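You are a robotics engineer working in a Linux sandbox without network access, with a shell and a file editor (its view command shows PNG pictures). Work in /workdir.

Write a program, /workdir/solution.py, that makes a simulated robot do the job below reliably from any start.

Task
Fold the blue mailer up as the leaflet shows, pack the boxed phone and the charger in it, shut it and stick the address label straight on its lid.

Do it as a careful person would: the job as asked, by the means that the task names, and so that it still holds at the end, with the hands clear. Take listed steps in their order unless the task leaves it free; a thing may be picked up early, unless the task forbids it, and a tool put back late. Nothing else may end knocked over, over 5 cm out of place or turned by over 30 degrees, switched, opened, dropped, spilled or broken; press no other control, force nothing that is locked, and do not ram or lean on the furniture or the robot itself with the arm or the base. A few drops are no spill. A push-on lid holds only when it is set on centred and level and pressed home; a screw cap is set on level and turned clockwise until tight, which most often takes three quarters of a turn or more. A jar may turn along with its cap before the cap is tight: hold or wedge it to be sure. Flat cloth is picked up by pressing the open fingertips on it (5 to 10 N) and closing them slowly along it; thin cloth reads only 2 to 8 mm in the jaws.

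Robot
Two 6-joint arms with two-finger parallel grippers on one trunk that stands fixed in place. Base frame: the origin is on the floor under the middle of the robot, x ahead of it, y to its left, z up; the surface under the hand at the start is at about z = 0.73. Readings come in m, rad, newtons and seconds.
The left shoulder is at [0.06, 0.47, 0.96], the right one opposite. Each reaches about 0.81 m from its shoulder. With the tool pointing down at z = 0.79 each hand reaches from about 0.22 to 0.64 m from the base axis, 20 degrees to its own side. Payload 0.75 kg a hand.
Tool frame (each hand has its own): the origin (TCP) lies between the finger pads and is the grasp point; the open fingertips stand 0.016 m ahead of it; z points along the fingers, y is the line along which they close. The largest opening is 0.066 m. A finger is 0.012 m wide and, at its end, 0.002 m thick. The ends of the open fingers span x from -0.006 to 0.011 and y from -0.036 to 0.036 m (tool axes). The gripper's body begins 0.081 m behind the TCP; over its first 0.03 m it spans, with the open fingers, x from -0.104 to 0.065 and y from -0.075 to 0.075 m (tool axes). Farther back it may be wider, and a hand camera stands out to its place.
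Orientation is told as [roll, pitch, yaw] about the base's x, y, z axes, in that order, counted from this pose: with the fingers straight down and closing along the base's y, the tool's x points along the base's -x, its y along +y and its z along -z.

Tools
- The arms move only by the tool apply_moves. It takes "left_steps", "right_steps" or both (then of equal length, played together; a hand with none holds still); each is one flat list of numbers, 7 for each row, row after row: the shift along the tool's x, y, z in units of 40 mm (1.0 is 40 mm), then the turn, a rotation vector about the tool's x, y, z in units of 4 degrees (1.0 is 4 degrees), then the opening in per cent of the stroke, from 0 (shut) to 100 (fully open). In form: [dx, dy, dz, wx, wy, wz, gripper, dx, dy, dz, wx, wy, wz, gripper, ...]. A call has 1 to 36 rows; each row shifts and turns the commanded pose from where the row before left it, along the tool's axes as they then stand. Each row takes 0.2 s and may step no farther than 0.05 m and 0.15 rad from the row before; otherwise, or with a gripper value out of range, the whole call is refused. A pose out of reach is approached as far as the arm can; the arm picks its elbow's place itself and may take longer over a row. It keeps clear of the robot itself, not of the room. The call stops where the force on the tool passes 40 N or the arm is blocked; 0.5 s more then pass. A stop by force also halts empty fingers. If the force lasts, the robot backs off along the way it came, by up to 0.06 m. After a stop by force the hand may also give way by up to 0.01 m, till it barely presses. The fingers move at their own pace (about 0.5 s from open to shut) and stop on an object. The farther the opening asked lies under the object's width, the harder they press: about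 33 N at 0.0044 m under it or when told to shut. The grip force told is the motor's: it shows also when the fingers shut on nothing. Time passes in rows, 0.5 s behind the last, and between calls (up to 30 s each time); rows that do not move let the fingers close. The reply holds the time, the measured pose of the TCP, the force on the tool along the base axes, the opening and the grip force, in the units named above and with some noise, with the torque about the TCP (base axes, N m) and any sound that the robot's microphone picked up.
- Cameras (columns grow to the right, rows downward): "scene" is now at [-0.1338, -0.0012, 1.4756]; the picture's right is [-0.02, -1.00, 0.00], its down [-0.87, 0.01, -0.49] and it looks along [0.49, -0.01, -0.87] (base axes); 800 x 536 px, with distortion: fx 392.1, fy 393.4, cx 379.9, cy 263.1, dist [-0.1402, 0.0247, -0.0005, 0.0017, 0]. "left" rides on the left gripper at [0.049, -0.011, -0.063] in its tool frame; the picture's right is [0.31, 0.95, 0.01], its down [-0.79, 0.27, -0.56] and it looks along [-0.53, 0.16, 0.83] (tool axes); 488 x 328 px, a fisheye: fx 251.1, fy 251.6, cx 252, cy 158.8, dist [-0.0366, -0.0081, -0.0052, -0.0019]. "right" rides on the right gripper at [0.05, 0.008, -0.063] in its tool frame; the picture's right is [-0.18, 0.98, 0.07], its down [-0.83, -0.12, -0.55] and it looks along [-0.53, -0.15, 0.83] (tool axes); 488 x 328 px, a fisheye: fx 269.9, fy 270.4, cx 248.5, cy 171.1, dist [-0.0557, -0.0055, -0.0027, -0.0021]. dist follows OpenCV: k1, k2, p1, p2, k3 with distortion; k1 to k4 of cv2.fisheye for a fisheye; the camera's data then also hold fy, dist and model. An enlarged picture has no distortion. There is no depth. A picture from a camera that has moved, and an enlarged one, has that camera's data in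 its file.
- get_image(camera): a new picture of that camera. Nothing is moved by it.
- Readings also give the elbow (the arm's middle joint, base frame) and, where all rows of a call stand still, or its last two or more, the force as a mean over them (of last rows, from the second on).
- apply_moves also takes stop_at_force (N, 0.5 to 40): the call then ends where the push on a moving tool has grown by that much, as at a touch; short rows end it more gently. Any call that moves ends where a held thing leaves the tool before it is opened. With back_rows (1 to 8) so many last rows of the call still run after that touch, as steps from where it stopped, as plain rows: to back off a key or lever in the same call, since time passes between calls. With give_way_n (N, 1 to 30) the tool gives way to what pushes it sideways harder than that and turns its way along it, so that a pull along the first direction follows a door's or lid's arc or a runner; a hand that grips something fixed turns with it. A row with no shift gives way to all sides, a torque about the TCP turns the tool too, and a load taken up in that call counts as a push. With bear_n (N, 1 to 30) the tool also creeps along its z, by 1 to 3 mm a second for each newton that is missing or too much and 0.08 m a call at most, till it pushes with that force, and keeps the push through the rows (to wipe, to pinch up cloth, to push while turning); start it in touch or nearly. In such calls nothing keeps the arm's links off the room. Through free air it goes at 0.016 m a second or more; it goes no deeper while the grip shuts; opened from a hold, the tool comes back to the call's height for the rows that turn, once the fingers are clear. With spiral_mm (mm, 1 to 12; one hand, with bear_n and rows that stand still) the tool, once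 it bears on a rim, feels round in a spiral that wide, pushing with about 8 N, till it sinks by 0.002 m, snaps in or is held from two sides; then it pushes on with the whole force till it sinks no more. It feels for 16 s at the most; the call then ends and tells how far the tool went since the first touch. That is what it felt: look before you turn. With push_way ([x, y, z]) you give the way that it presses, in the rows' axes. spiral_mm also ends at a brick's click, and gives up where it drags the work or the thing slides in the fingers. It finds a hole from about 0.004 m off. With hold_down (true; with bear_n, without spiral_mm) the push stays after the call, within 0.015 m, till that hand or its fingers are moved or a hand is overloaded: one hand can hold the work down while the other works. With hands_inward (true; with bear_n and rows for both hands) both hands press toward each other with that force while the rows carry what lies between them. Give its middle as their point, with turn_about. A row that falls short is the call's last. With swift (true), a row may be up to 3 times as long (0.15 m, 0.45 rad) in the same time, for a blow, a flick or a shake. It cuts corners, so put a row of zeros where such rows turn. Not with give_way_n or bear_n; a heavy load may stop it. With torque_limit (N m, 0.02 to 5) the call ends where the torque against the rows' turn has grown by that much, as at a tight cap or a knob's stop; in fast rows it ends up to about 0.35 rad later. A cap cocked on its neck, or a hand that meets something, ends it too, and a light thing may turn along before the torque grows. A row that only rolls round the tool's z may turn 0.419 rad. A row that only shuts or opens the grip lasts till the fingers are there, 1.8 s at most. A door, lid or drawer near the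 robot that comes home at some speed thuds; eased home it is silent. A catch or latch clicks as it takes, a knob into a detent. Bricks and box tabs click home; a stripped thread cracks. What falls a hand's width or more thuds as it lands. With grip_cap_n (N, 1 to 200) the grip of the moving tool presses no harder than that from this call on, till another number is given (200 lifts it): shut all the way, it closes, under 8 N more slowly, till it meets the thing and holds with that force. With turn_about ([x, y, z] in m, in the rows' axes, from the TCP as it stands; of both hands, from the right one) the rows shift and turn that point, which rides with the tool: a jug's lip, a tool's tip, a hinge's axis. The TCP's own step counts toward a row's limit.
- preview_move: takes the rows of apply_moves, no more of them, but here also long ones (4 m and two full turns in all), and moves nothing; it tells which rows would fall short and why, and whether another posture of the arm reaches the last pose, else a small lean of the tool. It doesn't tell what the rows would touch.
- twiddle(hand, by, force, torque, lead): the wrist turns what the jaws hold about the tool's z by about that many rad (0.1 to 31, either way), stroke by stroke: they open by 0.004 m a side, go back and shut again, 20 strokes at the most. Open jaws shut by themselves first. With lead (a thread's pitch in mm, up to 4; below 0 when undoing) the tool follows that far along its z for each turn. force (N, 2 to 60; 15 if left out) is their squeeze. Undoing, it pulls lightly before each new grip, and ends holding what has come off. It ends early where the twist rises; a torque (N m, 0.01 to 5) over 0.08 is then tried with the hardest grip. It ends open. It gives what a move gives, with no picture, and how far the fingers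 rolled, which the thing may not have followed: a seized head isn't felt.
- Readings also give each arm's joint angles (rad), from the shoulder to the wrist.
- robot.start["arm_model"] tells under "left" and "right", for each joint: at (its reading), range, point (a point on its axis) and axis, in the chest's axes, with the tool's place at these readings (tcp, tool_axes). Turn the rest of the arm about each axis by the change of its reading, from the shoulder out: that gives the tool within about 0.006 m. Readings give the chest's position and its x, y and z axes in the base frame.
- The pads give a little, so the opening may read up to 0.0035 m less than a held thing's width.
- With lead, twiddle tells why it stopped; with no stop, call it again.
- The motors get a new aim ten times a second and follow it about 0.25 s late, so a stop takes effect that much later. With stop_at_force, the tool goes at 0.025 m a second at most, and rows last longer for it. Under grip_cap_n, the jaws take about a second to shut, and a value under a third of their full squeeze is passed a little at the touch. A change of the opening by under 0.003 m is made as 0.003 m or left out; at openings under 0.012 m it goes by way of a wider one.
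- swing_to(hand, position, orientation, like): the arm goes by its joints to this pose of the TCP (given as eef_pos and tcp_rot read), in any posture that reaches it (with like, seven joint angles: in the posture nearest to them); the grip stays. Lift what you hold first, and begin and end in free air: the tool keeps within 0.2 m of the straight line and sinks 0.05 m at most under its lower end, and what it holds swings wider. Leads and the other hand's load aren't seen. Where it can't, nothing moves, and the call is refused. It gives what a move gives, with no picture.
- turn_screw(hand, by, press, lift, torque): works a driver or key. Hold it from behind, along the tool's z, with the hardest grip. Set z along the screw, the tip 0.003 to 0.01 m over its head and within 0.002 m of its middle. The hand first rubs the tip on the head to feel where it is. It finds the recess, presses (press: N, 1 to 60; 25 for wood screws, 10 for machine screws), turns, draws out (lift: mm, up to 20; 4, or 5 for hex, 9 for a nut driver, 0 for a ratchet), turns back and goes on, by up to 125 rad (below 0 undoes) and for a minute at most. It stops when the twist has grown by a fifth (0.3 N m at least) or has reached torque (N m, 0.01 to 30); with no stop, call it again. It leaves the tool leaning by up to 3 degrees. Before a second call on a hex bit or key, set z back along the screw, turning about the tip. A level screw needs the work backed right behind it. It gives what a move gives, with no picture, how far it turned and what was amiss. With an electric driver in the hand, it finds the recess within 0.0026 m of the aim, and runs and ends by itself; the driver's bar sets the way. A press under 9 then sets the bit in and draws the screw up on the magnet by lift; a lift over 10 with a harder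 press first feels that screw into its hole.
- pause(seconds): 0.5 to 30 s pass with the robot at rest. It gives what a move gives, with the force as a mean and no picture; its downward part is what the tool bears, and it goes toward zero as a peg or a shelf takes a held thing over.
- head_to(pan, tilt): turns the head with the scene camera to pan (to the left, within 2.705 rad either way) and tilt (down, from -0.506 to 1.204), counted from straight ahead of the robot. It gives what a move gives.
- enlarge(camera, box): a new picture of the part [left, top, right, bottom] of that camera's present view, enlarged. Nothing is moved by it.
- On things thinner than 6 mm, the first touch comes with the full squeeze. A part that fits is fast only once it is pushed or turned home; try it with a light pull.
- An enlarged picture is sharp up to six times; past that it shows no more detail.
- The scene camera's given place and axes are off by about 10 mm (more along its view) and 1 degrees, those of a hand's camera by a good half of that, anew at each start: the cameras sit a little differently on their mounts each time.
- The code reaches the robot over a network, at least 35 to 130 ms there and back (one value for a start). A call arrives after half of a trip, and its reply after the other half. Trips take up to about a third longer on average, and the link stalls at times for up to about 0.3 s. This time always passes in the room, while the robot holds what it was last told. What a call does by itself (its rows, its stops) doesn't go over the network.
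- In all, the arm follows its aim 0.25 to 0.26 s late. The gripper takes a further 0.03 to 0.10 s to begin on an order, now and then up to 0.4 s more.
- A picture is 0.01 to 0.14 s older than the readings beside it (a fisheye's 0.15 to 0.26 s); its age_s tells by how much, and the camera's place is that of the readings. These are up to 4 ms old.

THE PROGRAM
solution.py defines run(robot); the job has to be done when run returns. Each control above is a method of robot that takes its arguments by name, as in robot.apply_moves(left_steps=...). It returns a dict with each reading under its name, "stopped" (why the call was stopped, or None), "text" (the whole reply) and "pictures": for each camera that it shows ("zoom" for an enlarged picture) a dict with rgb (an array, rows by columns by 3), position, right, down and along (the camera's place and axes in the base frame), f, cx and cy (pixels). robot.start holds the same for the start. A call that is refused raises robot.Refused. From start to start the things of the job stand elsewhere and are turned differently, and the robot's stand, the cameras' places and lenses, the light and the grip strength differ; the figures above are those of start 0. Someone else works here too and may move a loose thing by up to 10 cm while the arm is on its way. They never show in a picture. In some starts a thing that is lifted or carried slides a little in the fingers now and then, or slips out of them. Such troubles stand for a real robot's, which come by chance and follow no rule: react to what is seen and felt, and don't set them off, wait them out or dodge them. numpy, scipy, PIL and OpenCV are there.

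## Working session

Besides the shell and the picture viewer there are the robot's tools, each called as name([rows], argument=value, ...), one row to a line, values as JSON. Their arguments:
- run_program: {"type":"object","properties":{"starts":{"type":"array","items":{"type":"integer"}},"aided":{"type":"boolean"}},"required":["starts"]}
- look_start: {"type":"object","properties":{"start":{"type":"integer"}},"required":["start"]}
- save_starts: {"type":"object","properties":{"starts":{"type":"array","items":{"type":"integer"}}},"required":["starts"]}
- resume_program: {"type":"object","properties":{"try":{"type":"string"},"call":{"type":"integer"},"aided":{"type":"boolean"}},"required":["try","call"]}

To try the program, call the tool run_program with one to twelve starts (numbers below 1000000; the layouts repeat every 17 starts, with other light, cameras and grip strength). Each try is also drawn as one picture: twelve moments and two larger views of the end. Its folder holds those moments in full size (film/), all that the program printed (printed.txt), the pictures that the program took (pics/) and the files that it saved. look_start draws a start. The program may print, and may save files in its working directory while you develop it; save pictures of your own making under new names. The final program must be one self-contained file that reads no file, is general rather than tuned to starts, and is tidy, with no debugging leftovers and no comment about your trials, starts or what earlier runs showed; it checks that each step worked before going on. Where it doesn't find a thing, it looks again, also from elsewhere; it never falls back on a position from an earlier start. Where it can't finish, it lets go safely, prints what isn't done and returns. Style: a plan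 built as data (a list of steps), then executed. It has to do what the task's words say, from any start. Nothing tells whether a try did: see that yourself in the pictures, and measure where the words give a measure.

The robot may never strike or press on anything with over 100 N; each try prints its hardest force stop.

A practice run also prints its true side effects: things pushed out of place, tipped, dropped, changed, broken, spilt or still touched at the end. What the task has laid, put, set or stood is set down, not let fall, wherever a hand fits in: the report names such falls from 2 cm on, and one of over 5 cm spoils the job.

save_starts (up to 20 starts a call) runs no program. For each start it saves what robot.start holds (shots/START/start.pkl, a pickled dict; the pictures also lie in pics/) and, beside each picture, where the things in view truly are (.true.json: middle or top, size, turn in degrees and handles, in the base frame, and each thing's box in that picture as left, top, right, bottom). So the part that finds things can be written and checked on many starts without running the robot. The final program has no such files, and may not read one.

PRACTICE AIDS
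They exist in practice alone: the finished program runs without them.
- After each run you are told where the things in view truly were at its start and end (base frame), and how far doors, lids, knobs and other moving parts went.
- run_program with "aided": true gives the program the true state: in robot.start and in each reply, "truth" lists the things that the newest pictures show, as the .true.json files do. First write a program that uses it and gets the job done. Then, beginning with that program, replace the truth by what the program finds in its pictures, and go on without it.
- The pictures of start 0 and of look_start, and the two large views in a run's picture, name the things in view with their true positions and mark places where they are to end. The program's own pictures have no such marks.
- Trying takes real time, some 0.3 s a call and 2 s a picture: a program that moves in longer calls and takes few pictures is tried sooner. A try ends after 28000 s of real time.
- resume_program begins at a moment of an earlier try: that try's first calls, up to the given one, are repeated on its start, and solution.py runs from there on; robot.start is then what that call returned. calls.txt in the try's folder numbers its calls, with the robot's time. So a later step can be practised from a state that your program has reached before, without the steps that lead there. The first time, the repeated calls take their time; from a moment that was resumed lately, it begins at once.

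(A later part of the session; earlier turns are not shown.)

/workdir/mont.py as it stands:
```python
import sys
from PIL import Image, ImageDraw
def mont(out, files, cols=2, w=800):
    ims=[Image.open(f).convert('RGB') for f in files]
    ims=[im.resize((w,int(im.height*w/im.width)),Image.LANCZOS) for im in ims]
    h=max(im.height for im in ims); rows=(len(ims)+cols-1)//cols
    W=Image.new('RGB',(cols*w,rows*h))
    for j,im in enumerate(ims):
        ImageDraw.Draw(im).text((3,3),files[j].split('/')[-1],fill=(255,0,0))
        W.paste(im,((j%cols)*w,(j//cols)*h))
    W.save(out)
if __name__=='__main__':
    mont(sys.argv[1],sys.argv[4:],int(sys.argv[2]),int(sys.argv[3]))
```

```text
truly, at the end (base frame, m): blue mailer middle [0.341, 0.066, 0.733], turned -87.0 degrees; charger middle [0.345, 0.062, 0.76], turned -88.0 degrees; address label middle [0.337, 0.047, 0.791], turned -87.0 degrees; blue mailer left wall top middle [0.337, 0.156, 0.791], turned to 94.5 degrees (shut 90.0, open 0.0); blue mailer right wall top middle [0.346, -0.024, 0.792], turned to 91.0 degrees (shut 90.0, open 0.0); blue mailer left outer wall middle [0.336, 0.16, 0.762], turned to 89.6 degrees (shut 90.0, open 0.0); blue mailer left front ear middle [0.307, 0.155, 0.761], turned to 89.4 degrees (shut 90.0, open 0.0); blue mailer right outer wall middle [0.346, -0.027, 0.762], turned to 89.5 degrees (shut 90.0, open 0.0); blue mailer left inner wall middle [0.337, 0.152, 0.762], turned to 84.7 degrees (shut 90.0, open 0.0); blue mailer left lid wing middle [0.338, 0.147, 0.768], turned to 92.7 degrees (shut 90.0, open 0.0); blue mailer right front ear middle [0.317, -0.025, 0.761], turned to 89.8 degrees (shut 90.0, open 0.0); blue mailer right inner wall middle [0.346, -0.02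, 0.763], turned to 88.3 degrees (shut 90.0, open 0.0); blue mailer right lid wing middle [0.347, -0.015, 0.768], turned to 92.2 degrees (shut 90.0, open 0.0); blue mailer lid middle [0.342, 0.066, 0.789], turned to 91.4 degrees (shut 90.0, open 0.0); blue mailer front wall middle [0.29, 0.063, 0.762], turned to 89.3 degrees (shut 90.0, open 0.0); blue mailer tuck flap middle [0.293, 0.064, 0.761], turned to 88.1 degrees (shut 90.0, open 0.0)
truly, parts that move: blue mailer left inner wall turns from 90 (shut) to 0 (open) degrees: -0 at the start, -0 to 110.5 on the way, 84.7 at the end; blue mailer left wall top turns from 90 (shut) to 0 (open) degrees: -0 at the start, -0 to 99.2 on the way, 94.5 at the end; blue mailer right front ear turns from 90 (shut) to 0 (open) degrees: -0 at the start, -24.2 to 169.4 on the way, 89.8 at the end; blue mailer left back ear turns from 90 (shut) to 0 (open) degrees: 0 at the start, -7.1 to 169.8 on the way, 89.5 at the end; blue mailer front wall turns from 90 (shut) to 0 (open) degrees: 0 at the start, 0 to 145 on the way, 89.3 at the end; blue mailer right outer wall turns from 90 (shut) to 0 (open) degrees: -0 at the start, -0 to 90.5 on the way, 89.5 at the end; blue mailer left outer wall turns from 90 (shut) to 0 (open) degrees: -0 at the start, -0 to 90.5 on the way, 89.6 at the end; blue mailer right wall top turns from 90 (shut) to 0 (open) degrees: -0 at the start, -0 to 98.3 on the way, 91 at the end
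The mailer is packed, shut and labelled.

start 153: the program ran to its end; ended at 1258 s after 461 calls; force stops 0; side effects: none; picture: runs/122_start153/film.png
truly, at the start (base frame, m): blue mailer middle [0.317, -0.063, 0.732], turned -87.0 degrees; boxed phone middle [0.468, 0.3, 0.739], turned -59.0 degrees; blue mailer inside top [0.321, -0.062, 0.733], turned -87.0 degrees; charger middle [0.259, 0.244, 0.738], turned 174.0 degrees; address label middle [0.405, -0.347, 0.805], turned -83.0 degrees; blue mailer right back ear middle [0.403, -0.17, 0.732], turned to 0.0 degrees (shut 90.0, open 0.0); blue mailer right outer wall middle [0.324, -0.185, 0.732], turned to -0.0 degrees (shut 90.0, open 0.0); blue mailer right wall top middle [0.326, -0.218, 0.732], turned to -0.0 degrees (shut 90.0, open 0.0); blue mailer right inner wall middle [0.328, -0.25, 0.732], turned to -0.0 degrees (shut 90.0, open 0.0); label feeder middle [0.449, -0.342, 0.768], turned -83.0 degrees; blue mailer right lid wing middle [0.484, -0.157, 0.732], turned to 0.0 degrees (shut 90.0, open 0.0); blue mailer left inner wall middle [0.306, 0.125, 0.732], turned to -0.0 degrees (shut 90.0, open 0.0); blue mailer right front ear middle [0.244, -0.179, 0.732], turned to -0.0 degrees (shut 90.0, open 0.0); blue mailer back wall middle [0.398, -0.058, 0.732], turned to -0.0 degrees (shut 90.0, open 0.0); blue mailer left wall top middle [0.308, 0.093, 0.732], turned to -0.0 degrees (shut 90.0, open 0.0); blue mailer left outer wall middle [0.31, 0.06, 0.732], turned to -0.0 degrees (shut 90.0, open 0.0)
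truly, at the end (base frame, m): blue mailer middle [0.346, 0.043, 0.732], turned -86.0 degrees; charger middle [0.346, 0.043, 0.758], turned 93.0 degrees; address label middle [0.346, 0.024, 0.79], turned -87.0 degrees; blue mailer left wall top middle [0.34, 0.133, 0.791], turned to 86.9 degrees (shut 90.0, open 0.0); blue mailer right wall top middle [0.351, -0.047, 0.791], turned to 91.6 degrees (shut 90.0, open 0.0); blue mailer left outer wall middle [0.34, 0.136, 0.761], turned to 89.5 degrees (shut 90.0, open 0.0); blue mailer right outer wall middle [0.352, -0.051, 0.761], turned to 89.5 degrees (shut 90.0, open 0.0); blue mailer left front ear middle [0.311, 0.131, 0.76], turned to 89.4 degrees (shut 90.0, open 0.0); blue mailer left inner wall middle [0.34, 0.129, 0.762], turned to 92.4 degrees (shut 90.0, open 0.0); blue mailer right front ear middle [0.322, -0.049, 0.76], turned to 89.4 degrees (shut 90.0, open 0.0); blue mailer left lid wing middle [0.342, 0.125, 0.767], turned to 89.0 degrees (shut 90.0, open 0.0); blue mailer right inner wall middle [0.351, -0.044, 0.762], turned to 87.7 degrees (shut 90.0, open 0.0); blue mailer right lid wing middle [0.352, -0.039, 0.767], turned to 90.3 degrees (shut 90.0, open 0.0); label feeder middle [0.449, -0.342, 0.768], turned -83.0 degrees; blue mailer lid middle [0.346, 0.043, 0.788], turned to 91.5 degrees (shut 90.0, open 0.0); blue mailer front wall middle [0.294, 0.039, 0.761], turned to 89.3 degrees (shut 90.0, open 0.0)
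truly, parts that move: blue mailer right back ear turns from 90 (shut) to 0 (open) degrees: 0 at the start, -1.2 to 165.6 on the way, 89.5 at the end; blue mailer right outer wall turns from 90 (shut) to 0 (open) degrees: -0 at the start, -0 to 90.4 on the way, 89.5 at the end; blue mailer right wall top turns from 90 (shut) to 0 (open) degrees: -0 at the start, -0 to 96.1 on the way, 91.6 at the end; blue mailer right inner wall turns from 90 (shut) to 0 (open) degrees: -0 at the start, -0 to 110.8 on the way, 87.7 at the end; blue mailer right lid wing turns from 90 (shut) to 0 (open) degrees: 0 at the start, -1.8 to 155.9 on the way, 90.3 at the end; blue mailer left inner wall turns from 90 (shut) to 0 (open) degrees: -0 at the start, -0 to 110.4 on the way, 92.4 at the end; blue mailer right front ear turns from 90 (shut) to 0 (open) degrees: -0 at the start, -20.7 to 170.3 on the way, 89.4 at the end; blue mailer back wall turns from 90 (shut) to 0 (open) degrees: -0 at the start, -0 to 139.7 on the way, 91.2 at the end
The mailer is packed, shut and labelled.

start 154: the program ran to its end; ended at 1265 s after 462 calls; force stops 0; side effects: none; picture: runs/122_start154/film.png
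truly, at the start (base frame, m): blue mailer middle [0.324, -0.037, 0.734], turned -94.0 degrees; boxed phone middle [0.395, 0.352, 0.741], turned -53.0 degrees; blue mailer inside top [0.328, -0.037, 0.736], turned -94.0 degrees; charger middle [0.27, 0.309, 0.742], turned -124.0 degrees; address label middle [0.507, -0.308, 0.808], turned -49.0 degrees; blue mailer left inner wall middle [0.336, 0.151, 0.734], turned to -0.0 degrees (shut 90.0, open 0.0); blue mailer left wall top middle [0.334, 0.119, 0.734], turned to -0.0 degrees (shut 90.0, open 0.0); blue mailer left outer wall middle [0.332, 0.086, 0.734], turned to -0.0 degrees (shut 90.0, open 0.0); blue mailer left back ear middle [0.411, 0.071, 0.734], turned to 0.0 degrees (shut 90.0, open 0.0); blue mailer right outer wall middle [0.317, -0.159, 0.734], turned to -0.0 degrees (shut 90.0, open 0.0); blue mailer right back ear middle [0.397, -0.154, 0.734], turned to 0.0 degrees (shut 90.0, open 0.0); blue mailer right wall top middle [0.314, -0.192, 0.734], turned to -0.0 degrees (shut 90.0, open 0.0); blue mailer back wall middle [0.405, -0.042, 0.734], turned to -0.0 degrees (shut 90.0, open 0.0); blue mailer right front ear middle [0.238, -0.144, 0.734], turned to -0.0 degrees (shut 90.0, open 0.0); blue mailer left front ear middle [0.252, 0.081, 0.734], turned to -0.0 degrees (shut 90.0, open 0.0); blue mailer right inner wall middle [0.312, -0.224, 0.734], turned to -0.0 degrees (shut 90.0, open 0.0)
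truly, at the end (base frame, m): blue mailer middle [0.342, 0.085, 0.734], turned -86.0 degrees; charger middle [0.344, 0.074, 0.762], turned 93.0 degrees; address label middle [0.341, 0.07, 0.793], turned -85.0 degrees; blue mailer right wall top middle [0.349, -0.005, 0.793], turned to 94.2 degrees (shut 90.0, open 0.0); blue mailer left wall top middle [0.336, 0.175, 0.793], turned to 90.9 degrees (shut 90.0, open 0.0); blue mailer right outer wall middle [0.349, -0.008, 0.764], turned to 89.6 degrees (shut 90.0, open 0.0); blue mailer right front ear middle [0.32, -0.007, 0.763], turned to 89.4 degrees (shut 90.0, open 0.0); blue mailer left outer wall middle [0.335, 0.178, 0.764], turned to 89.5 degrees (shut 90.0, open 0.0); blue mailer right inner wall middle [0.349, -0.001, 0.764], turned to 85.1 degrees (shut 90.0, open 0.0); blue mailer right lid wing middle [0.35, 0.004, 0.77], turned to 92.0 degrees (shut 90.0, open 0.0); blue mailer left front ear middle [0.306, 0.173, 0.763], turned to 89.4 degrees (shut 90.0, open 0.0); blue mailer left inner wall middle [0.336, 0.171, 0.765], turned to 88.4 degrees (shut 90.0, open 0.0); blue mailer left lid wing middle [0.337, 0.167, 0.77], turned to 89.0 degrees (shut 90.0, open 0.0); blue mailer lid middle [0.343, 0.085, 0.791], turned to 91.5 degrees (shut 90.0, open 0.0); blue mailer front wall middle [0.291, 0.081, 0.764], turned to 89.3 degrees (shut 90.0, open 0.0); blue mailer tuck flap middle [0.294, 0.081, 0.763], turned to 88.1 degrees (shut 90.0, open 0.0)
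truly, parts that move: blue mailer left inner wall turns from 90 (shut) to 0 (open) degrees: -0 at the start, -0 to 111 on the way, 88.4 at the end; blue mailer left wall top turns from 90 (shut) to 0 (open) degrees: -0 at the start, -0 to 99 on the way, 90.9 at the end; blue mailer left outer wall turns from 90 (shut) to 0 (open) degrees: -0 at the start, -0 to 90.2 on the way, 89.5 at the end; blue mailer left back ear turns from 90 (shut) to 0 (open) degrees: 0 at the start, -7.4 to 167.4 on the way, 89.6 at the end; blue mailer right outer wall turns from 90 (shut) to 0 (open) degrees: -0 at the start, -0 to 90.5 on the way, 89.6 at the end; blue mailer right back ear turns from 90 (shut) to 0 (open) degrees: 0 at the start, -1.3 to 169.2 on the way, 89.5 at the end; blue mailer right wall top turns from 90 (shut) to 0 (open) degrees: -0 at the start, -0 to 98.7 on the way, 94.2 at the end; blue mailer back wall turns from 90 (shut) to 0 (open) degrees: -0 at the start, -0 to 139.7 on the way, 91.2 at the end
The mailer is packed, shut and labelled.

start 155: the program ran to its end; ended at 1228 s after 450 calls; force stops 0; side effects: none; picture: runs/122_start155/film.png
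truly, at the start (base frame, m): blue mailer middle [0.351, -0.075, 0.733], turned -105.0 degrees; boxed phone middle [0.492, 0.336, 0.74], turned -8.0 degrees; blue mailer inside top [0.354, -0.076, 0.735], turned -105.0 degrees; charger middle [0.286, 0.322, 0.741], turned -132.0 degrees; address label middle [0.458, -0.343, 0.807], turned -114.0 degrees; blue mailer right outer wall middle [0.318, -0.194, 0.733], turned to -0.0 degrees (shut 90.0, open 0.0); blue mailer front wall middle [0.273, -0.054, 0.733], turned to 0.0 degrees (shut 90.0, open 0.0); blue mailer right front ear middle [0.244, -0.163, 0.733], turned to -0.0 degrees (shut 90.0, open 0.0); blue mailer right wall top middle [0.31, -0.226, 0.733], turned to -0.0 degrees (shut 90.0, open 0.0); blue mailer right back ear middle [0.398, -0.205, 0.733], turned to 0.0 degrees (shut 90.0, open 0.0); blue mailer back wall middle [0.429, -0.097, 0.733], turned to -0.0 degrees (shut 90.0, open 0.0); blue mailer right inner wall middle [0.301, -0.256, 0.733], turned to -0.0 degrees (shut 90.0, open 0.0); blue mailer left front ear middle [0.303, 0.054, 0.733], turned to -0.0 degrees (shut 90.0, open 0.0); blue mailer left inner wall middle [0.4, 0.106, 0.733], turned to -0.0 degrees (shut 90.0, open 0.0); blue mailer left wall top middle [0.392, 0.075, 0.733], turned to -0.0 degrees (shut 90.0, open 0.0); blue mailer left outer wall middle [0.383, 0.043, 0.733], turned to -0.0 degrees (shut 90.0, open 0.0)
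truly, at the end (base frame, m): blue mailer middle [0.339, 0.04, 0.733], turned -87.0 degrees; charger middle [0.343, 0.036, 0.761], turned 90.0 degrees; address label middle [0.337, 0.02, 0.792], turned -88.0 degrees; blue mailer right wall top middle [0.345, -0.05, 0.792], turned to 91.5 degrees (shut 90.0, open 0.0); blue mailer left wall top middle [0.334, 0.13, 0.792], turned to 93.9 degrees (shut 90.0, open 0.0); blue mailer right outer wall middle [0.345, -0.053, 0.763], turned to 89.5 degrees (shut 90.0, open 0.0); blue mailer left outer wall middle [0.334, 0.133, 0.763], turned to 89.6 degrees (shut 90.0, open 0.0); blue mailer right front ear middle [0.315, -0.052, 0.762], turned to 89.6 degrees (shut 90.0, open 0.0); blue mailer left front ear middle [0.305, 0.128, 0.762], turned to 89.6 degrees (shut 90.0, open 0.0); blue mailer right inner wall middle [0.344, -0.046, 0.763], turned to 87.8 degrees (shut 90.0, open 0.0); blue mailer right lid wing middle [0.345, -0.042, 0.769], turned to 90.3 degrees (shut 90.0, open 0.0); blue mailer left inner wall middle [0.334, 0.126, 0.763], turned to 85.4 degrees (shut 90.0, open 0.0); blue mailer left lid wing middle [0.336, 0.12, 0.769], turned to 94.1 degrees (shut 90.0, open 0.0); blue mailer lid middle [0.34, 0.04, 0.79], turned to 91.5 degrees (shut 90.0, open 0.0); blue mailer front wall middle [0.287, 0.037, 0.763], turned to 89.3 degrees (shut 90.0, open 0.0); blue mailer tuck flap middle [0.29, 0.037, 0.762], turned to 88.1 degrees (shut 90.0, open 0.0)
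truly, parts that move: blue mailer right outer wall turns from 90 (shut) to 0 (open) degrees: -0 at the start, -0 to 90.5 on the way, 89.5 at the end; blue mailer front wall turns from 90 (shut) to 0 (open) degrees: 0 at the start, 0 to 141.6 on the way, 89.3 at the end; blue mailer right front ear turns from 90 (shut) to 0 (open) degrees: -0 at the start, -14.1 to 169.5 on the way, 89.6 at the end; blue mailer right wall top turns from 90 (shut) to 0 (open) degrees: -0 at the start, -0 to 93.3 on the way, 91.5 at the end; blue mailer right back ear turns from 90 (shut) to 0 (open) degrees: 0 at the start, -1.2 to 163.2 on the way, 89.5 at the end; blue mailer back wall turns from 90 (shut) to 0 (open) degrees: -0 at the start, -0 to 109.3 on the way, 91.2 at the end; blue mailer right inner wall turns from 90 (shut) to 0 (open) degrees: -0 at the start, -0 to 110.6 on the way, 87.8 at the end; blue mailer left front ear turns from 90 (shut) to 0 (open) degrees: -0 at the start, -14.1 to 170.7 on the way, 89.6 at the end
The mailer is packed, shut and labelled.

start 156: the program ran to its end; ended at 1243 s after 462 calls; force stops 0; side effects: none; picture: runs/122_start156/film.png
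truly, at the start (base frame, m): blue mailer middle [0.335, 0.025, 0.737], turned -100.0 degrees; boxed phone middle [0.576, 0.292, 0.744], turned 131.0 degrees; blue mailer inside top [0.339, 0.024, 0.738], turned -100.0 degrees; charger middle [0.388, 0.339, 0.744], turned 124.0 degrees; address label middle [0.278, -0.305, 0.811], turned -94.0 degrees; blue mailer right outer wall middle [0.313, -0.096, 0.737], turned to -0.0 degrees (shut 90.0, open 0.0); blue mailer right back ear middle [0.393, -0.1, 0.737], turned to 0.0 degrees (shut 90.0, open 0.0); blue mailer right wall top middle [0.308, -0.128, 0.737], turned to -0.0 degrees (shut 90.0, open 0.0); blue mailer left inner wall middle [0.368, 0.21, 0.737], turned to -0.0 degrees (shut 90.0, open 0.0); blue mailer right inner wall middle [0.302, -0.16, 0.737], turned to -0.0 degrees (shut 90.0, open 0.0); blue mailer left wall top middle [0.362, 0.179, 0.737], turned to -0.0 degrees (shut 90.0, open 0.0); blue mailer left outer wall middle [0.356, 0.146, 0.737], turned to -0.0 degrees (shut 90.0, open 0.0); blue mailer right front ear middle [0.237, -0.072, 0.737], turned to -0.0 degrees (shut 90.0, open 0.0); blue mailer back wall middle [0.415, 0.011, 0.737], turned to -0.0 degrees (shut 90.0, open 0.0); blue mailer right lid wing middle [0.475, -0.105, 0.737], turned to 0.0 degrees (shut 90.0, open 0.0); blue mailer left back ear middle [0.433, 0.122, 0.737], turned to 0.0 degrees (shut 90.0, open 0.0)
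truly, at the end (base frame, m): blue mailer middle [0.409, 0.101, 0.737], turned -82.0 degrees; charger middle [0.409, 0.098, 0.764], turned 97.0 degrees; address label middle [0.413, 0.083, 0.795], turned -83.0 degrees; blue mailer left wall top middle [0.397, 0.19, 0.796], turned to 93.2 degrees (shut 90.0, open 0.0); blue mailer right wall top middle [0.422, 0.011, 0.796], turned to 90.9 degrees (shut 90.0, open 0.0); blue mailer left outer wall middle [0.396, 0.193, 0.767], turned to 89.5 degrees (shut 90.0, open 0.0); blue mailer right outer wall middle [0.422, 0.008, 0.767], turned to 89.5 degrees (shut 90.0, open 0.0); blue mailer left front ear middle [0.368, 0.186, 0.765], turned to 89.4 degrees (shut 90.0, open 0.0); blue mailer left inner wall middle [0.397, 0.186, 0.767], turned to 86.1 degrees (shut 90.0, open 0.0); blue mailer right front ear middle [0.393, 0.007, 0.765], turned to 89.4 degrees (shut 90.0, open 0.0); blue mailer left lid wing middle [0.399, 0.182, 0.772], turned to 91.0 degrees (shut 90.0, open 0.0); blue mailer right inner wall middle [0.421, 0.015, 0.767], turned to 88.4 degrees (shut 90.0, open 0.0); blue mailer right lid wing middle [0.422, 0.02, 0.772], turned to 91.1 degrees (shut 90.0, open 0.0); label feeder middle [0.323, -0.308, 0.773], turned -94.0 degrees; blue mailer lid middle [0.409, 0.101, 0.793], turned to 91.5 degrees (shut 90.0, open 0.0); blue mailer front wall middle [0.358, 0.094, 0.766], turned to 89.3 degrees (shut 90.0, open 0.0)
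truly, parts that move: blue mailer right outer wall turns from 90 (shut) to 0 (open) degrees: -0 at the start, -0 to 90.4 on the way, 89.5 at the end; blue mailer right back ear turns from 90 (shut) to 0 (open) degrees: 0 at the start, -1.1 to 163.1 on the way, 89.5 at the end; blue mailer right wall top turns from 90 (shut) to 0 (open) degrees: -0 at the start, -0 to 92.7 on the way, 90.9 at the end; blue mailer left inner wall turns from 90 (shut) to 0 (open) degrees: -0 at the start, -0 to 110.6 on the way, 86.1 at the end; blue mailer right inner wall turns from 90 (shut) to 0 (open) degrees: -0 at the start, -0 to 109.9 on the way, 88.4 at the end; blue mailer left wall top turns from 90 (shut) to 0 (open) degrees: -0 at the start, -0 to 99.6 on the way, 93.2 at the end; blue mailer left outer wall turns from 90 (shut) to 0 (open) degrees: -0 at the start, -0.1 to 90.4 on the way, 89.5 at the end; blue mailer right front ear turns from 90 (shut) to 0 (open) degrees: -0 at the start, -11.9 to 171.3 on the way, 89.4 at the end
The mailer is packed, shut and labelled.

start 157: the program ran to its end; ended at 1278 s after 458 calls; force stops 0; side effects: none; picture: runs/122_start157/film.png
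truly, at the start (base frame, m): blue mailer middle [0.355, -0.042, 0.727], turned -88.0 degrees; boxed phone middle [0.532, 0.398, 0.734], turned 56.0 degrees; blue mailer inside top [0.359, -0.042, 0.728], turned -88.0 degrees; charger middle [0.443, 0.217, 0.734], turned -104.0 degrees; address label middle [0.49, -0.326, 0.801], turned -93.0 degrees; blue mailer right outer wall middle [0.36, -0.165, 0.727], turned to -0.0 degrees (shut 90.0, open 0.0); blue mailer right wall top middle [0.362, -0.198, 0.727], turned to -0.0 degrees (shut 90.0, open 0.0); blue mailer right back ear middle [0.439, -0.151, 0.727], turned to 0.0 degrees (shut 90.0, open 0.0); blue mailer right inner wall middle [0.363, -0.23, 0.727], turned to -0.0 degrees (shut 90.0, open 0.0); blue mailer left inner wall middle [0.348, 0.146, 0.727], turned to -0.0 degrees (shut 90.0, open 0.0); blue mailer right front ear middle [0.28, -0.158, 0.727], turned to -0.0 degrees (shut 90.0, open 0.0); blue mailer left wall top middle [0.349, 0.114, 0.727], turned to -0.0 degrees (shut 90.0, open 0.0); blue mailer left outer wall middle [0.351, 0.081, 0.727], turned to -0.0 degrees (shut 90.0, open 0.0); blue mailer back wall middle [0.436, -0.039, 0.727], turned to -0.0 degrees (shut 90.0, open 0.0); blue mailer right lid wing middle [0.52, -0.139, 0.727], turned to 0.0 degrees (shut 90.0, open 0.0); blue mailer left back ear middle [0.43, 0.073, 0.727], turned to 0.0 degrees (shut 90.0, open 0.0)
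truly, at the end (base frame, m): blue mailer middle [0.337, 0.059, 0.727], turned -87.0 degrees; charger middle [0.333, 0.058, 0.754], turned -88.0 degrees; address label middle [0.336, 0.041, 0.785], turned -88.0 degrees; blue mailer right wall top middle [0.341, -0.031, 0.786], turned to 90.6 degrees (shut 90.0, open 0.0); blue mailer left wall top middle [0.332, 0.149, 0.786], turned to 88.8 degrees (shut 90.0, open 0.0); blue mailer right outer wall middle [0.341, -0.034, 0.757], turned to 89.5 degrees (shut 90.0, open 0.0); blue mailer left outer wall middle [0.332, 0.153, 0.757], turned to 89.5 degrees (shut 90.0, open 0.0); blue mailer right front ear middle [0.312, -0.032, 0.755], turned to 89.4 degrees (shut 90.0, open 0.0); blue mailer left front ear middle [0.303, 0.148, 0.755], turned to 89.4 degrees (shut 90.0, open 0.0); blue mailer right inner wall middle [0.341, -0.027, 0.757], turned to 88.7 degrees (shut 90.0, open 0.0); blue mailer left inner wall middle [0.332, 0.146, 0.757], turned to 90.5 degrees (shut 90.0, open 0.0); blue mailer right lid wing middle [0.342, -0.021, 0.762], turned to 94.8 degrees (shut 90.0, open 0.0); blue mailer left lid wing middle [0.334, 0.141, 0.762], turned to 91.3 degrees (shut 90.0, open 0.0); blue mailer lid middle [0.337, 0.059, 0.784], turned to 91.5 degrees (shut 90.0, open 0.0); blue mailer front wall middle [0.285, 0.057, 0.756], turned to 89.3 degrees (shut 90.0, open 0.0); blue mailer tuck flap middle [0.288, 0.057, 0.755], turned to 88.1 degrees (shut 90.0, open 0.0)
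truly, parts that move: blue mailer right outer wall turns from 90 (shut) to 0 (open) degrees: -0 at the start, -0 to 90.5 on the way, 89.5 at the end; blue mailer right wall top turns from 90 (shut) to 0 (open) degrees: -0 at the start, -0 to 93 on the way, 90.6 at the end; blue mailer right back ear turns from 90 (shut) to 0 (open) degrees: 0 at the start, -1.2 to 168.3 on the way, 89.6 at the end; blue mailer right inner wall turns from 90 (shut) to 0 (open) degrees: -0 at the start, -0 to 111.4 on the way, 88.7 at the end; blue mailer left inner wall turns from 90 (shut) to 0 (open) degrees: -0 at the start, -0 to 110.7 on the way, 90.5 at the end; blue mailer right front ear turns from 90 (shut) to 0 (open) degrees: -0 at the start, -8.4 to 161.1 on the way, 89.4 at the end; blue mailer left wall top turns from 90 (shut) to 0 (open) degrees: -0 at the start, -0 to 99.4 on the way, 88.8 at the end; blue mailer left outer wall turns from 90 (shut) to 0 (open) degrees: -0 at the start, -0 to 90.4 on the way, 89.5 at the end
The mailer is packed, shut and labelled.

start 158: the program ran to its end; ended at 1314 s after 480 calls; force stops 0; side effects: none; picture: runs/122_start158/film.png
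truly, at the start (base frame, m): blue mailer middle [0.294, 0.073, 0.732], turned -123.0 degrees; boxed phone middle [0.418, 0.439, 0.739], turned -101.0 degrees; blue mailer inside top [0.297, 0.071, 0.734], turned -123.0 degrees; charger middle [0.267, 0.32, 0.739], turned 128.0 degrees; address label middle [0.428, -0.215, 0.806], turned -114.0 degrees; blue mailer back wall middle [0.362, 0.029, 0.732], turned to -0.0 degrees (shut 90.0, open 0.0); blue mailer right back ear middle [0.3, -0.065, 0.732], turned to 0.0 degrees (shut 90.0, open 0.0); blue mailer lid middle [0.429, -0.014, 0.732], turned to -0.0 degrees (shut 90.0, open 0.0); blue mailer right lid wing middle [0.373, -0.101, 0.732], turned to 0.0 degrees (shut 90.0, open 0.0); blue mailer right outer wall middle [0.227, -0.031, 0.732], turned to -0.0 degrees (shut 90.0, open 0.0); blue mailer left back ear middle [0.421, 0.124, 0.732], turned to 0.0 degrees (shut 90.0, open 0.0); blue mailer right wall top middle [0.21, -0.059, 0.732], turned to -0.0 degrees (shut 90.0, open 0.0); blue mailer tuck flap middle [0.493, -0.055, 0.732], turned to -0.0 degrees (shut 90.0, open 0.0); blue mailer left lid wing middle [0.485, 0.073, 0.732], turned to 0.0 degrees (shut 90.0, open 0.0); blue mailer front wall middle [0.226, 0.116, 0.732], turned to 0.0 degrees (shut 90.0, open 0.0); blue mailer right inner wall middle [0.192, -0.086, 0.732], turned to -0.0 degrees (shut 90.0, open 0.0)
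truly, at the end (base frame, m): blue mailer middle [0.422, 0.106, 0.732], turned -84.0 degrees; blue mailer inside top [0.426, 0.106, 0.734], turned -84.0 degrees; charger middle [0.423, 0.112, 0.759], turned 96.0 degrees; address label middle [0.422, 0.087, 0.79], turned -84.0 degrees; blue mailer left wall top middle [0.413, 0.195, 0.791], turned to 94.0 degrees (shut 90.0, open 0.0); blue mailer right wall top middle [0.432, 0.016, 0.791], turned to 94.1 degrees (shut 90.0, open 0.0); label feeder middle [0.469, -0.233, 0.768], turned -114.0 degrees; blue mailer left outer wall middle [0.412, 0.199, 0.762], turned to 89.6 degrees (shut 90.0, open 0.0); blue mailer right outer wall middle [0.432, 0.013, 0.762], turned to 89.6 degrees (shut 90.0, open 0.0); blue mailer left front ear middle [0.384, 0.192, 0.76], turned to 89.4 degrees (shut 90.0, open 0.0); blue mailer right front ear middle [0.403, 0.013, 0.76], turned to 89.7 degrees (shut 90.0, open 0.0); blue mailer left inner wall middle [0.413, 0.192, 0.762], turned to 85.3 degrees (shut 90.0, open 0.0); blue mailer left lid wing middle [0.415, 0.187, 0.767], turned to 91.7 degrees (shut 90.0, open 0.0); blue mailer right inner wall middle [0.431, 0.02, 0.762], turned to 85.2 degrees (shut 90.0, open 0.0); blue mailer right lid wing middle [0.432, 0.025, 0.767], turned to 92.0 degrees (shut 90.0, open 0.0); blue mailer lid middle [0.423, 0.106, 0.789], turned to 91.5 degrees (shut 90.0, open 0.0)
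truly, parts that move: blue mailer back wall turns from 90 (shut) to 0 (open) degrees: -0 at the start, -0 to 110.3 on the way, 91.2 at the end; blue mailer right back ear turns from 90 (shut) to 0 (open) degrees: 0 at the start, -1.2 to 162.7 on the way, 89.5 at the end; blue mailer lid turns from 90 (shut) to 0 (open) degrees: -0 at the start, -70.7 to 91.5 on the way, 91.5 at the end; blue mailer right lid wing turns from 90 (shut) to 0 (open) degrees: 0 at the start, 0 to 158.9 on the way, 92 at the end; blue mailer right outer wall turns from 90 (shut) to 0 (open) degrees: -0 at the start, -0 to 90.4 on the way, 89.6 at the end; blue mailer left back ear turns from 90 (shut) to 0 (open) degrees: 0 at the start, -6.7 to 165.5 on the way, 89.5 at the end; blue mailer right wall top turns from 90 (shut) to 0 (open) degrees: -0 at the start, -0 to 94.8 on the way, 94.1 at the end; blue mailer tuck flap turns from 90 (shut) to 0 (open) degrees: -0 at the start, -0 to 134.2 on the way, 88.1 at the end
The mailer is packed, shut and labelled.
```

```bash
cd /workdir && ls runs/122_start150 runs/122_start150/film | head -40; F=""; for s in $(seq 147 158); do F="$F $(ls runs/122_start$s/pics/*zoom.png | sort -V | tail -1)"; done; echo $F; python3 mont.py pics/end122.png 4 420 $F; cmp solution.py <(cat src/*.py) && echo same
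```

```text
runs/122_start150:
calls.txt
film
film.png
pics
printed.txt
solution.py

runs/122_start150/film:
00_0s.png
01_34s.png
02_92s.png
03_126s.png
04_199s.png
05_293s.png
06_438s.png
07_609s.png
08_842s.png
09_990s.png
10_1156s.png
11_1307s.png
runs/122_start147/pics/507_zoom.png runs/122_start148/pics/509_zoom.png runs/122_start149/pics/520_zoom.png runs/122_start150/pics/529_zoom.png runs/122_start151/pics/514_zoom.png runs/122_start152/pics/509_zoom.png runs/122_start153/pics/514_zoom.png runs/122_start154/pics/515_zoom.png runs/122_start155/pics/503_zoom.png runs/122_start156/pics/515_zoom.png runs/122_start157/pics/511_zoom.png runs/122_start158/pics/534_zoom.png
same
```

View /workdir/runs/122_start150/film.png

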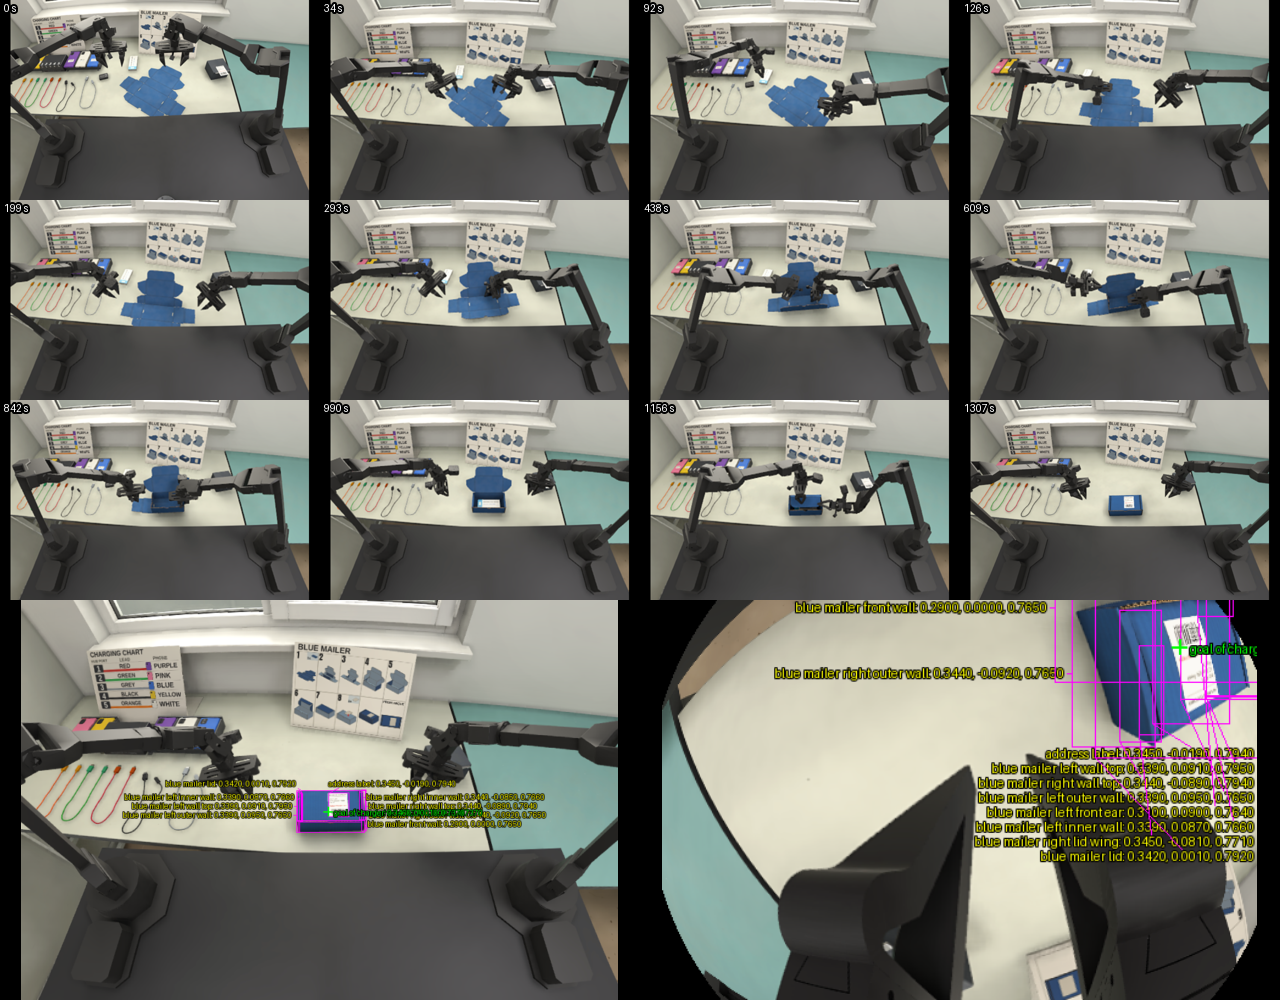

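View /workdir/pics/end122.png

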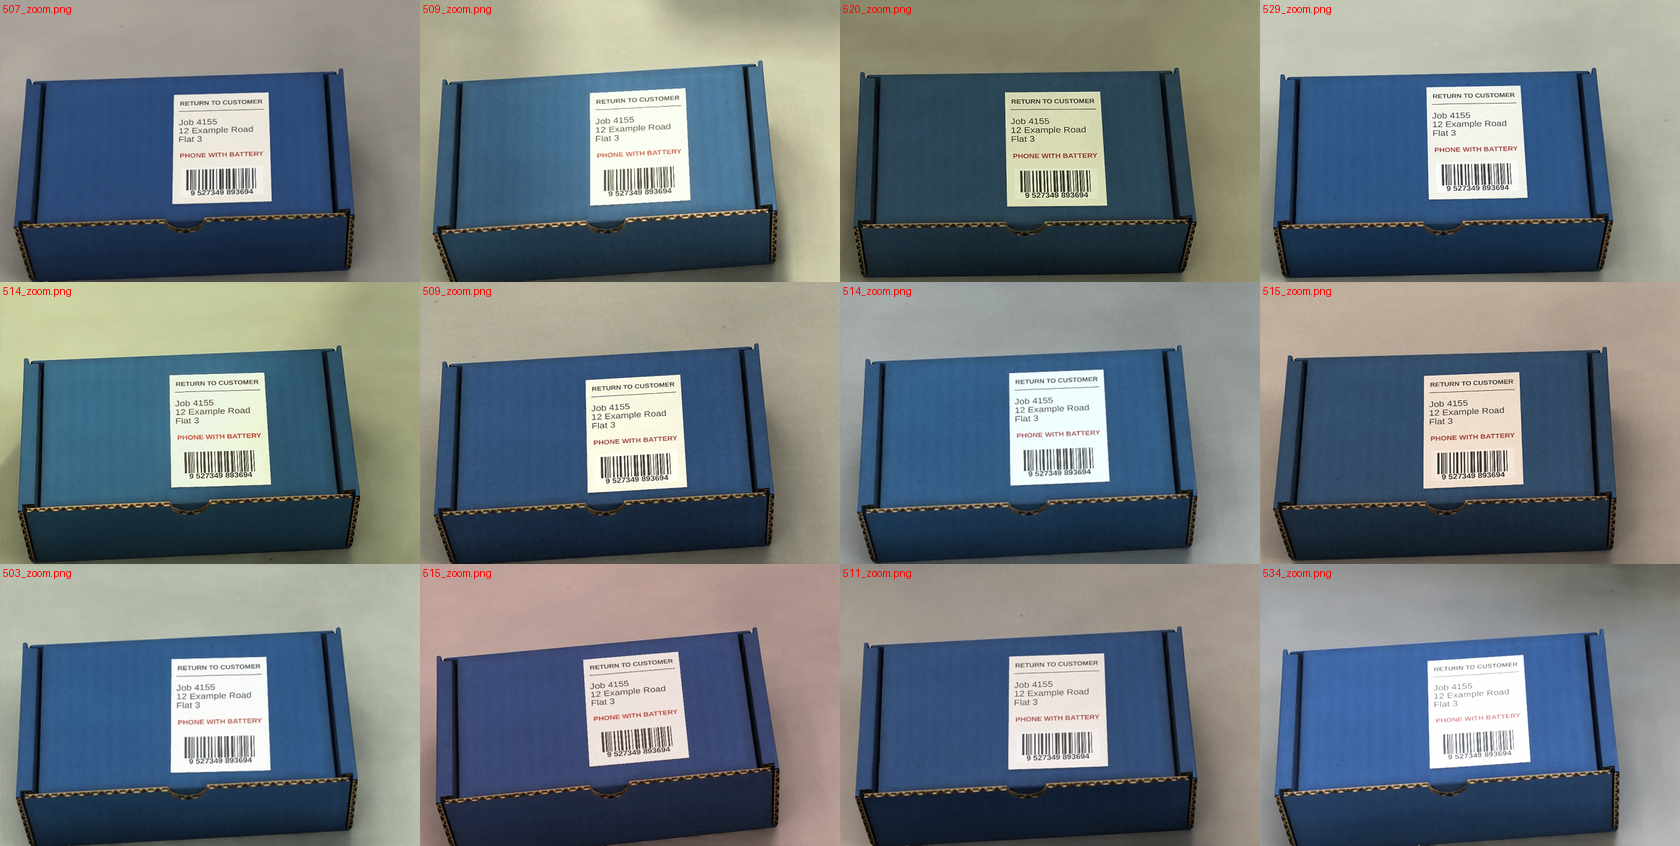

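```bash
cd /workdir && for s in $(seq 147 158); do echo "== $s: $(cat runs/122_start$s/printed.txt | tr '\n' '|')"; done; head -5 runs/122_start150/calls.txt; grep -n -i "thud\|left the tool" runs/122_start*/calls.txt | cut -c1-200 | head -30; ls runs/122_start150/pics/*.png | sort -V | tail -22 | xargs -n1 basename | tr '\n' ' '
```

```text
== 147: The mailer is packed, shut and labelled.|
== 148: The mailer is packed, shut and labelled.|
== 149: The mailer is packed, shut and labelled.|
== 150: pack the charger: stopped in row 4 (left hand): the held thing left the tool|The mailer is packed, shut and labelled.|
== 151: The mailer is packed, shut and labelled.|
== 152: The mailer is packed, shut and labelled.|
== 153: The mailer is packed, shut and labelled.|
== 154: The mailer is packed, shut and labelled.|
== 155: The mailer is packed, shut and labelled.|
== 156: The mailer is packed, shut and labelled.|
== 157: The mailer is packed, shut and labelled.|
== 158: The mailer is packed, shut and labelled.|
1 1.6 s swing_to
2 3.9 s swing_to
3 5.1 s head_to
4 5.2 s get_image
5 5.5 s enlarge
389_zoom.png 390_zoom.png 392_left.png 403_zoom.png 404_zoom.png 407_left.png 419_zoom.png 420_zoom.png 425_zoom.png 438_zoom.png 446_zoom.png 458_zoom.png 461_zoom.png 488_zoom.png 489_zoom.png 493_zoom.png 499_zoom.png 518_zoom.png 519_zoom.png 524_zoom.png 528_zoom.png 529_zoom.png 
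```

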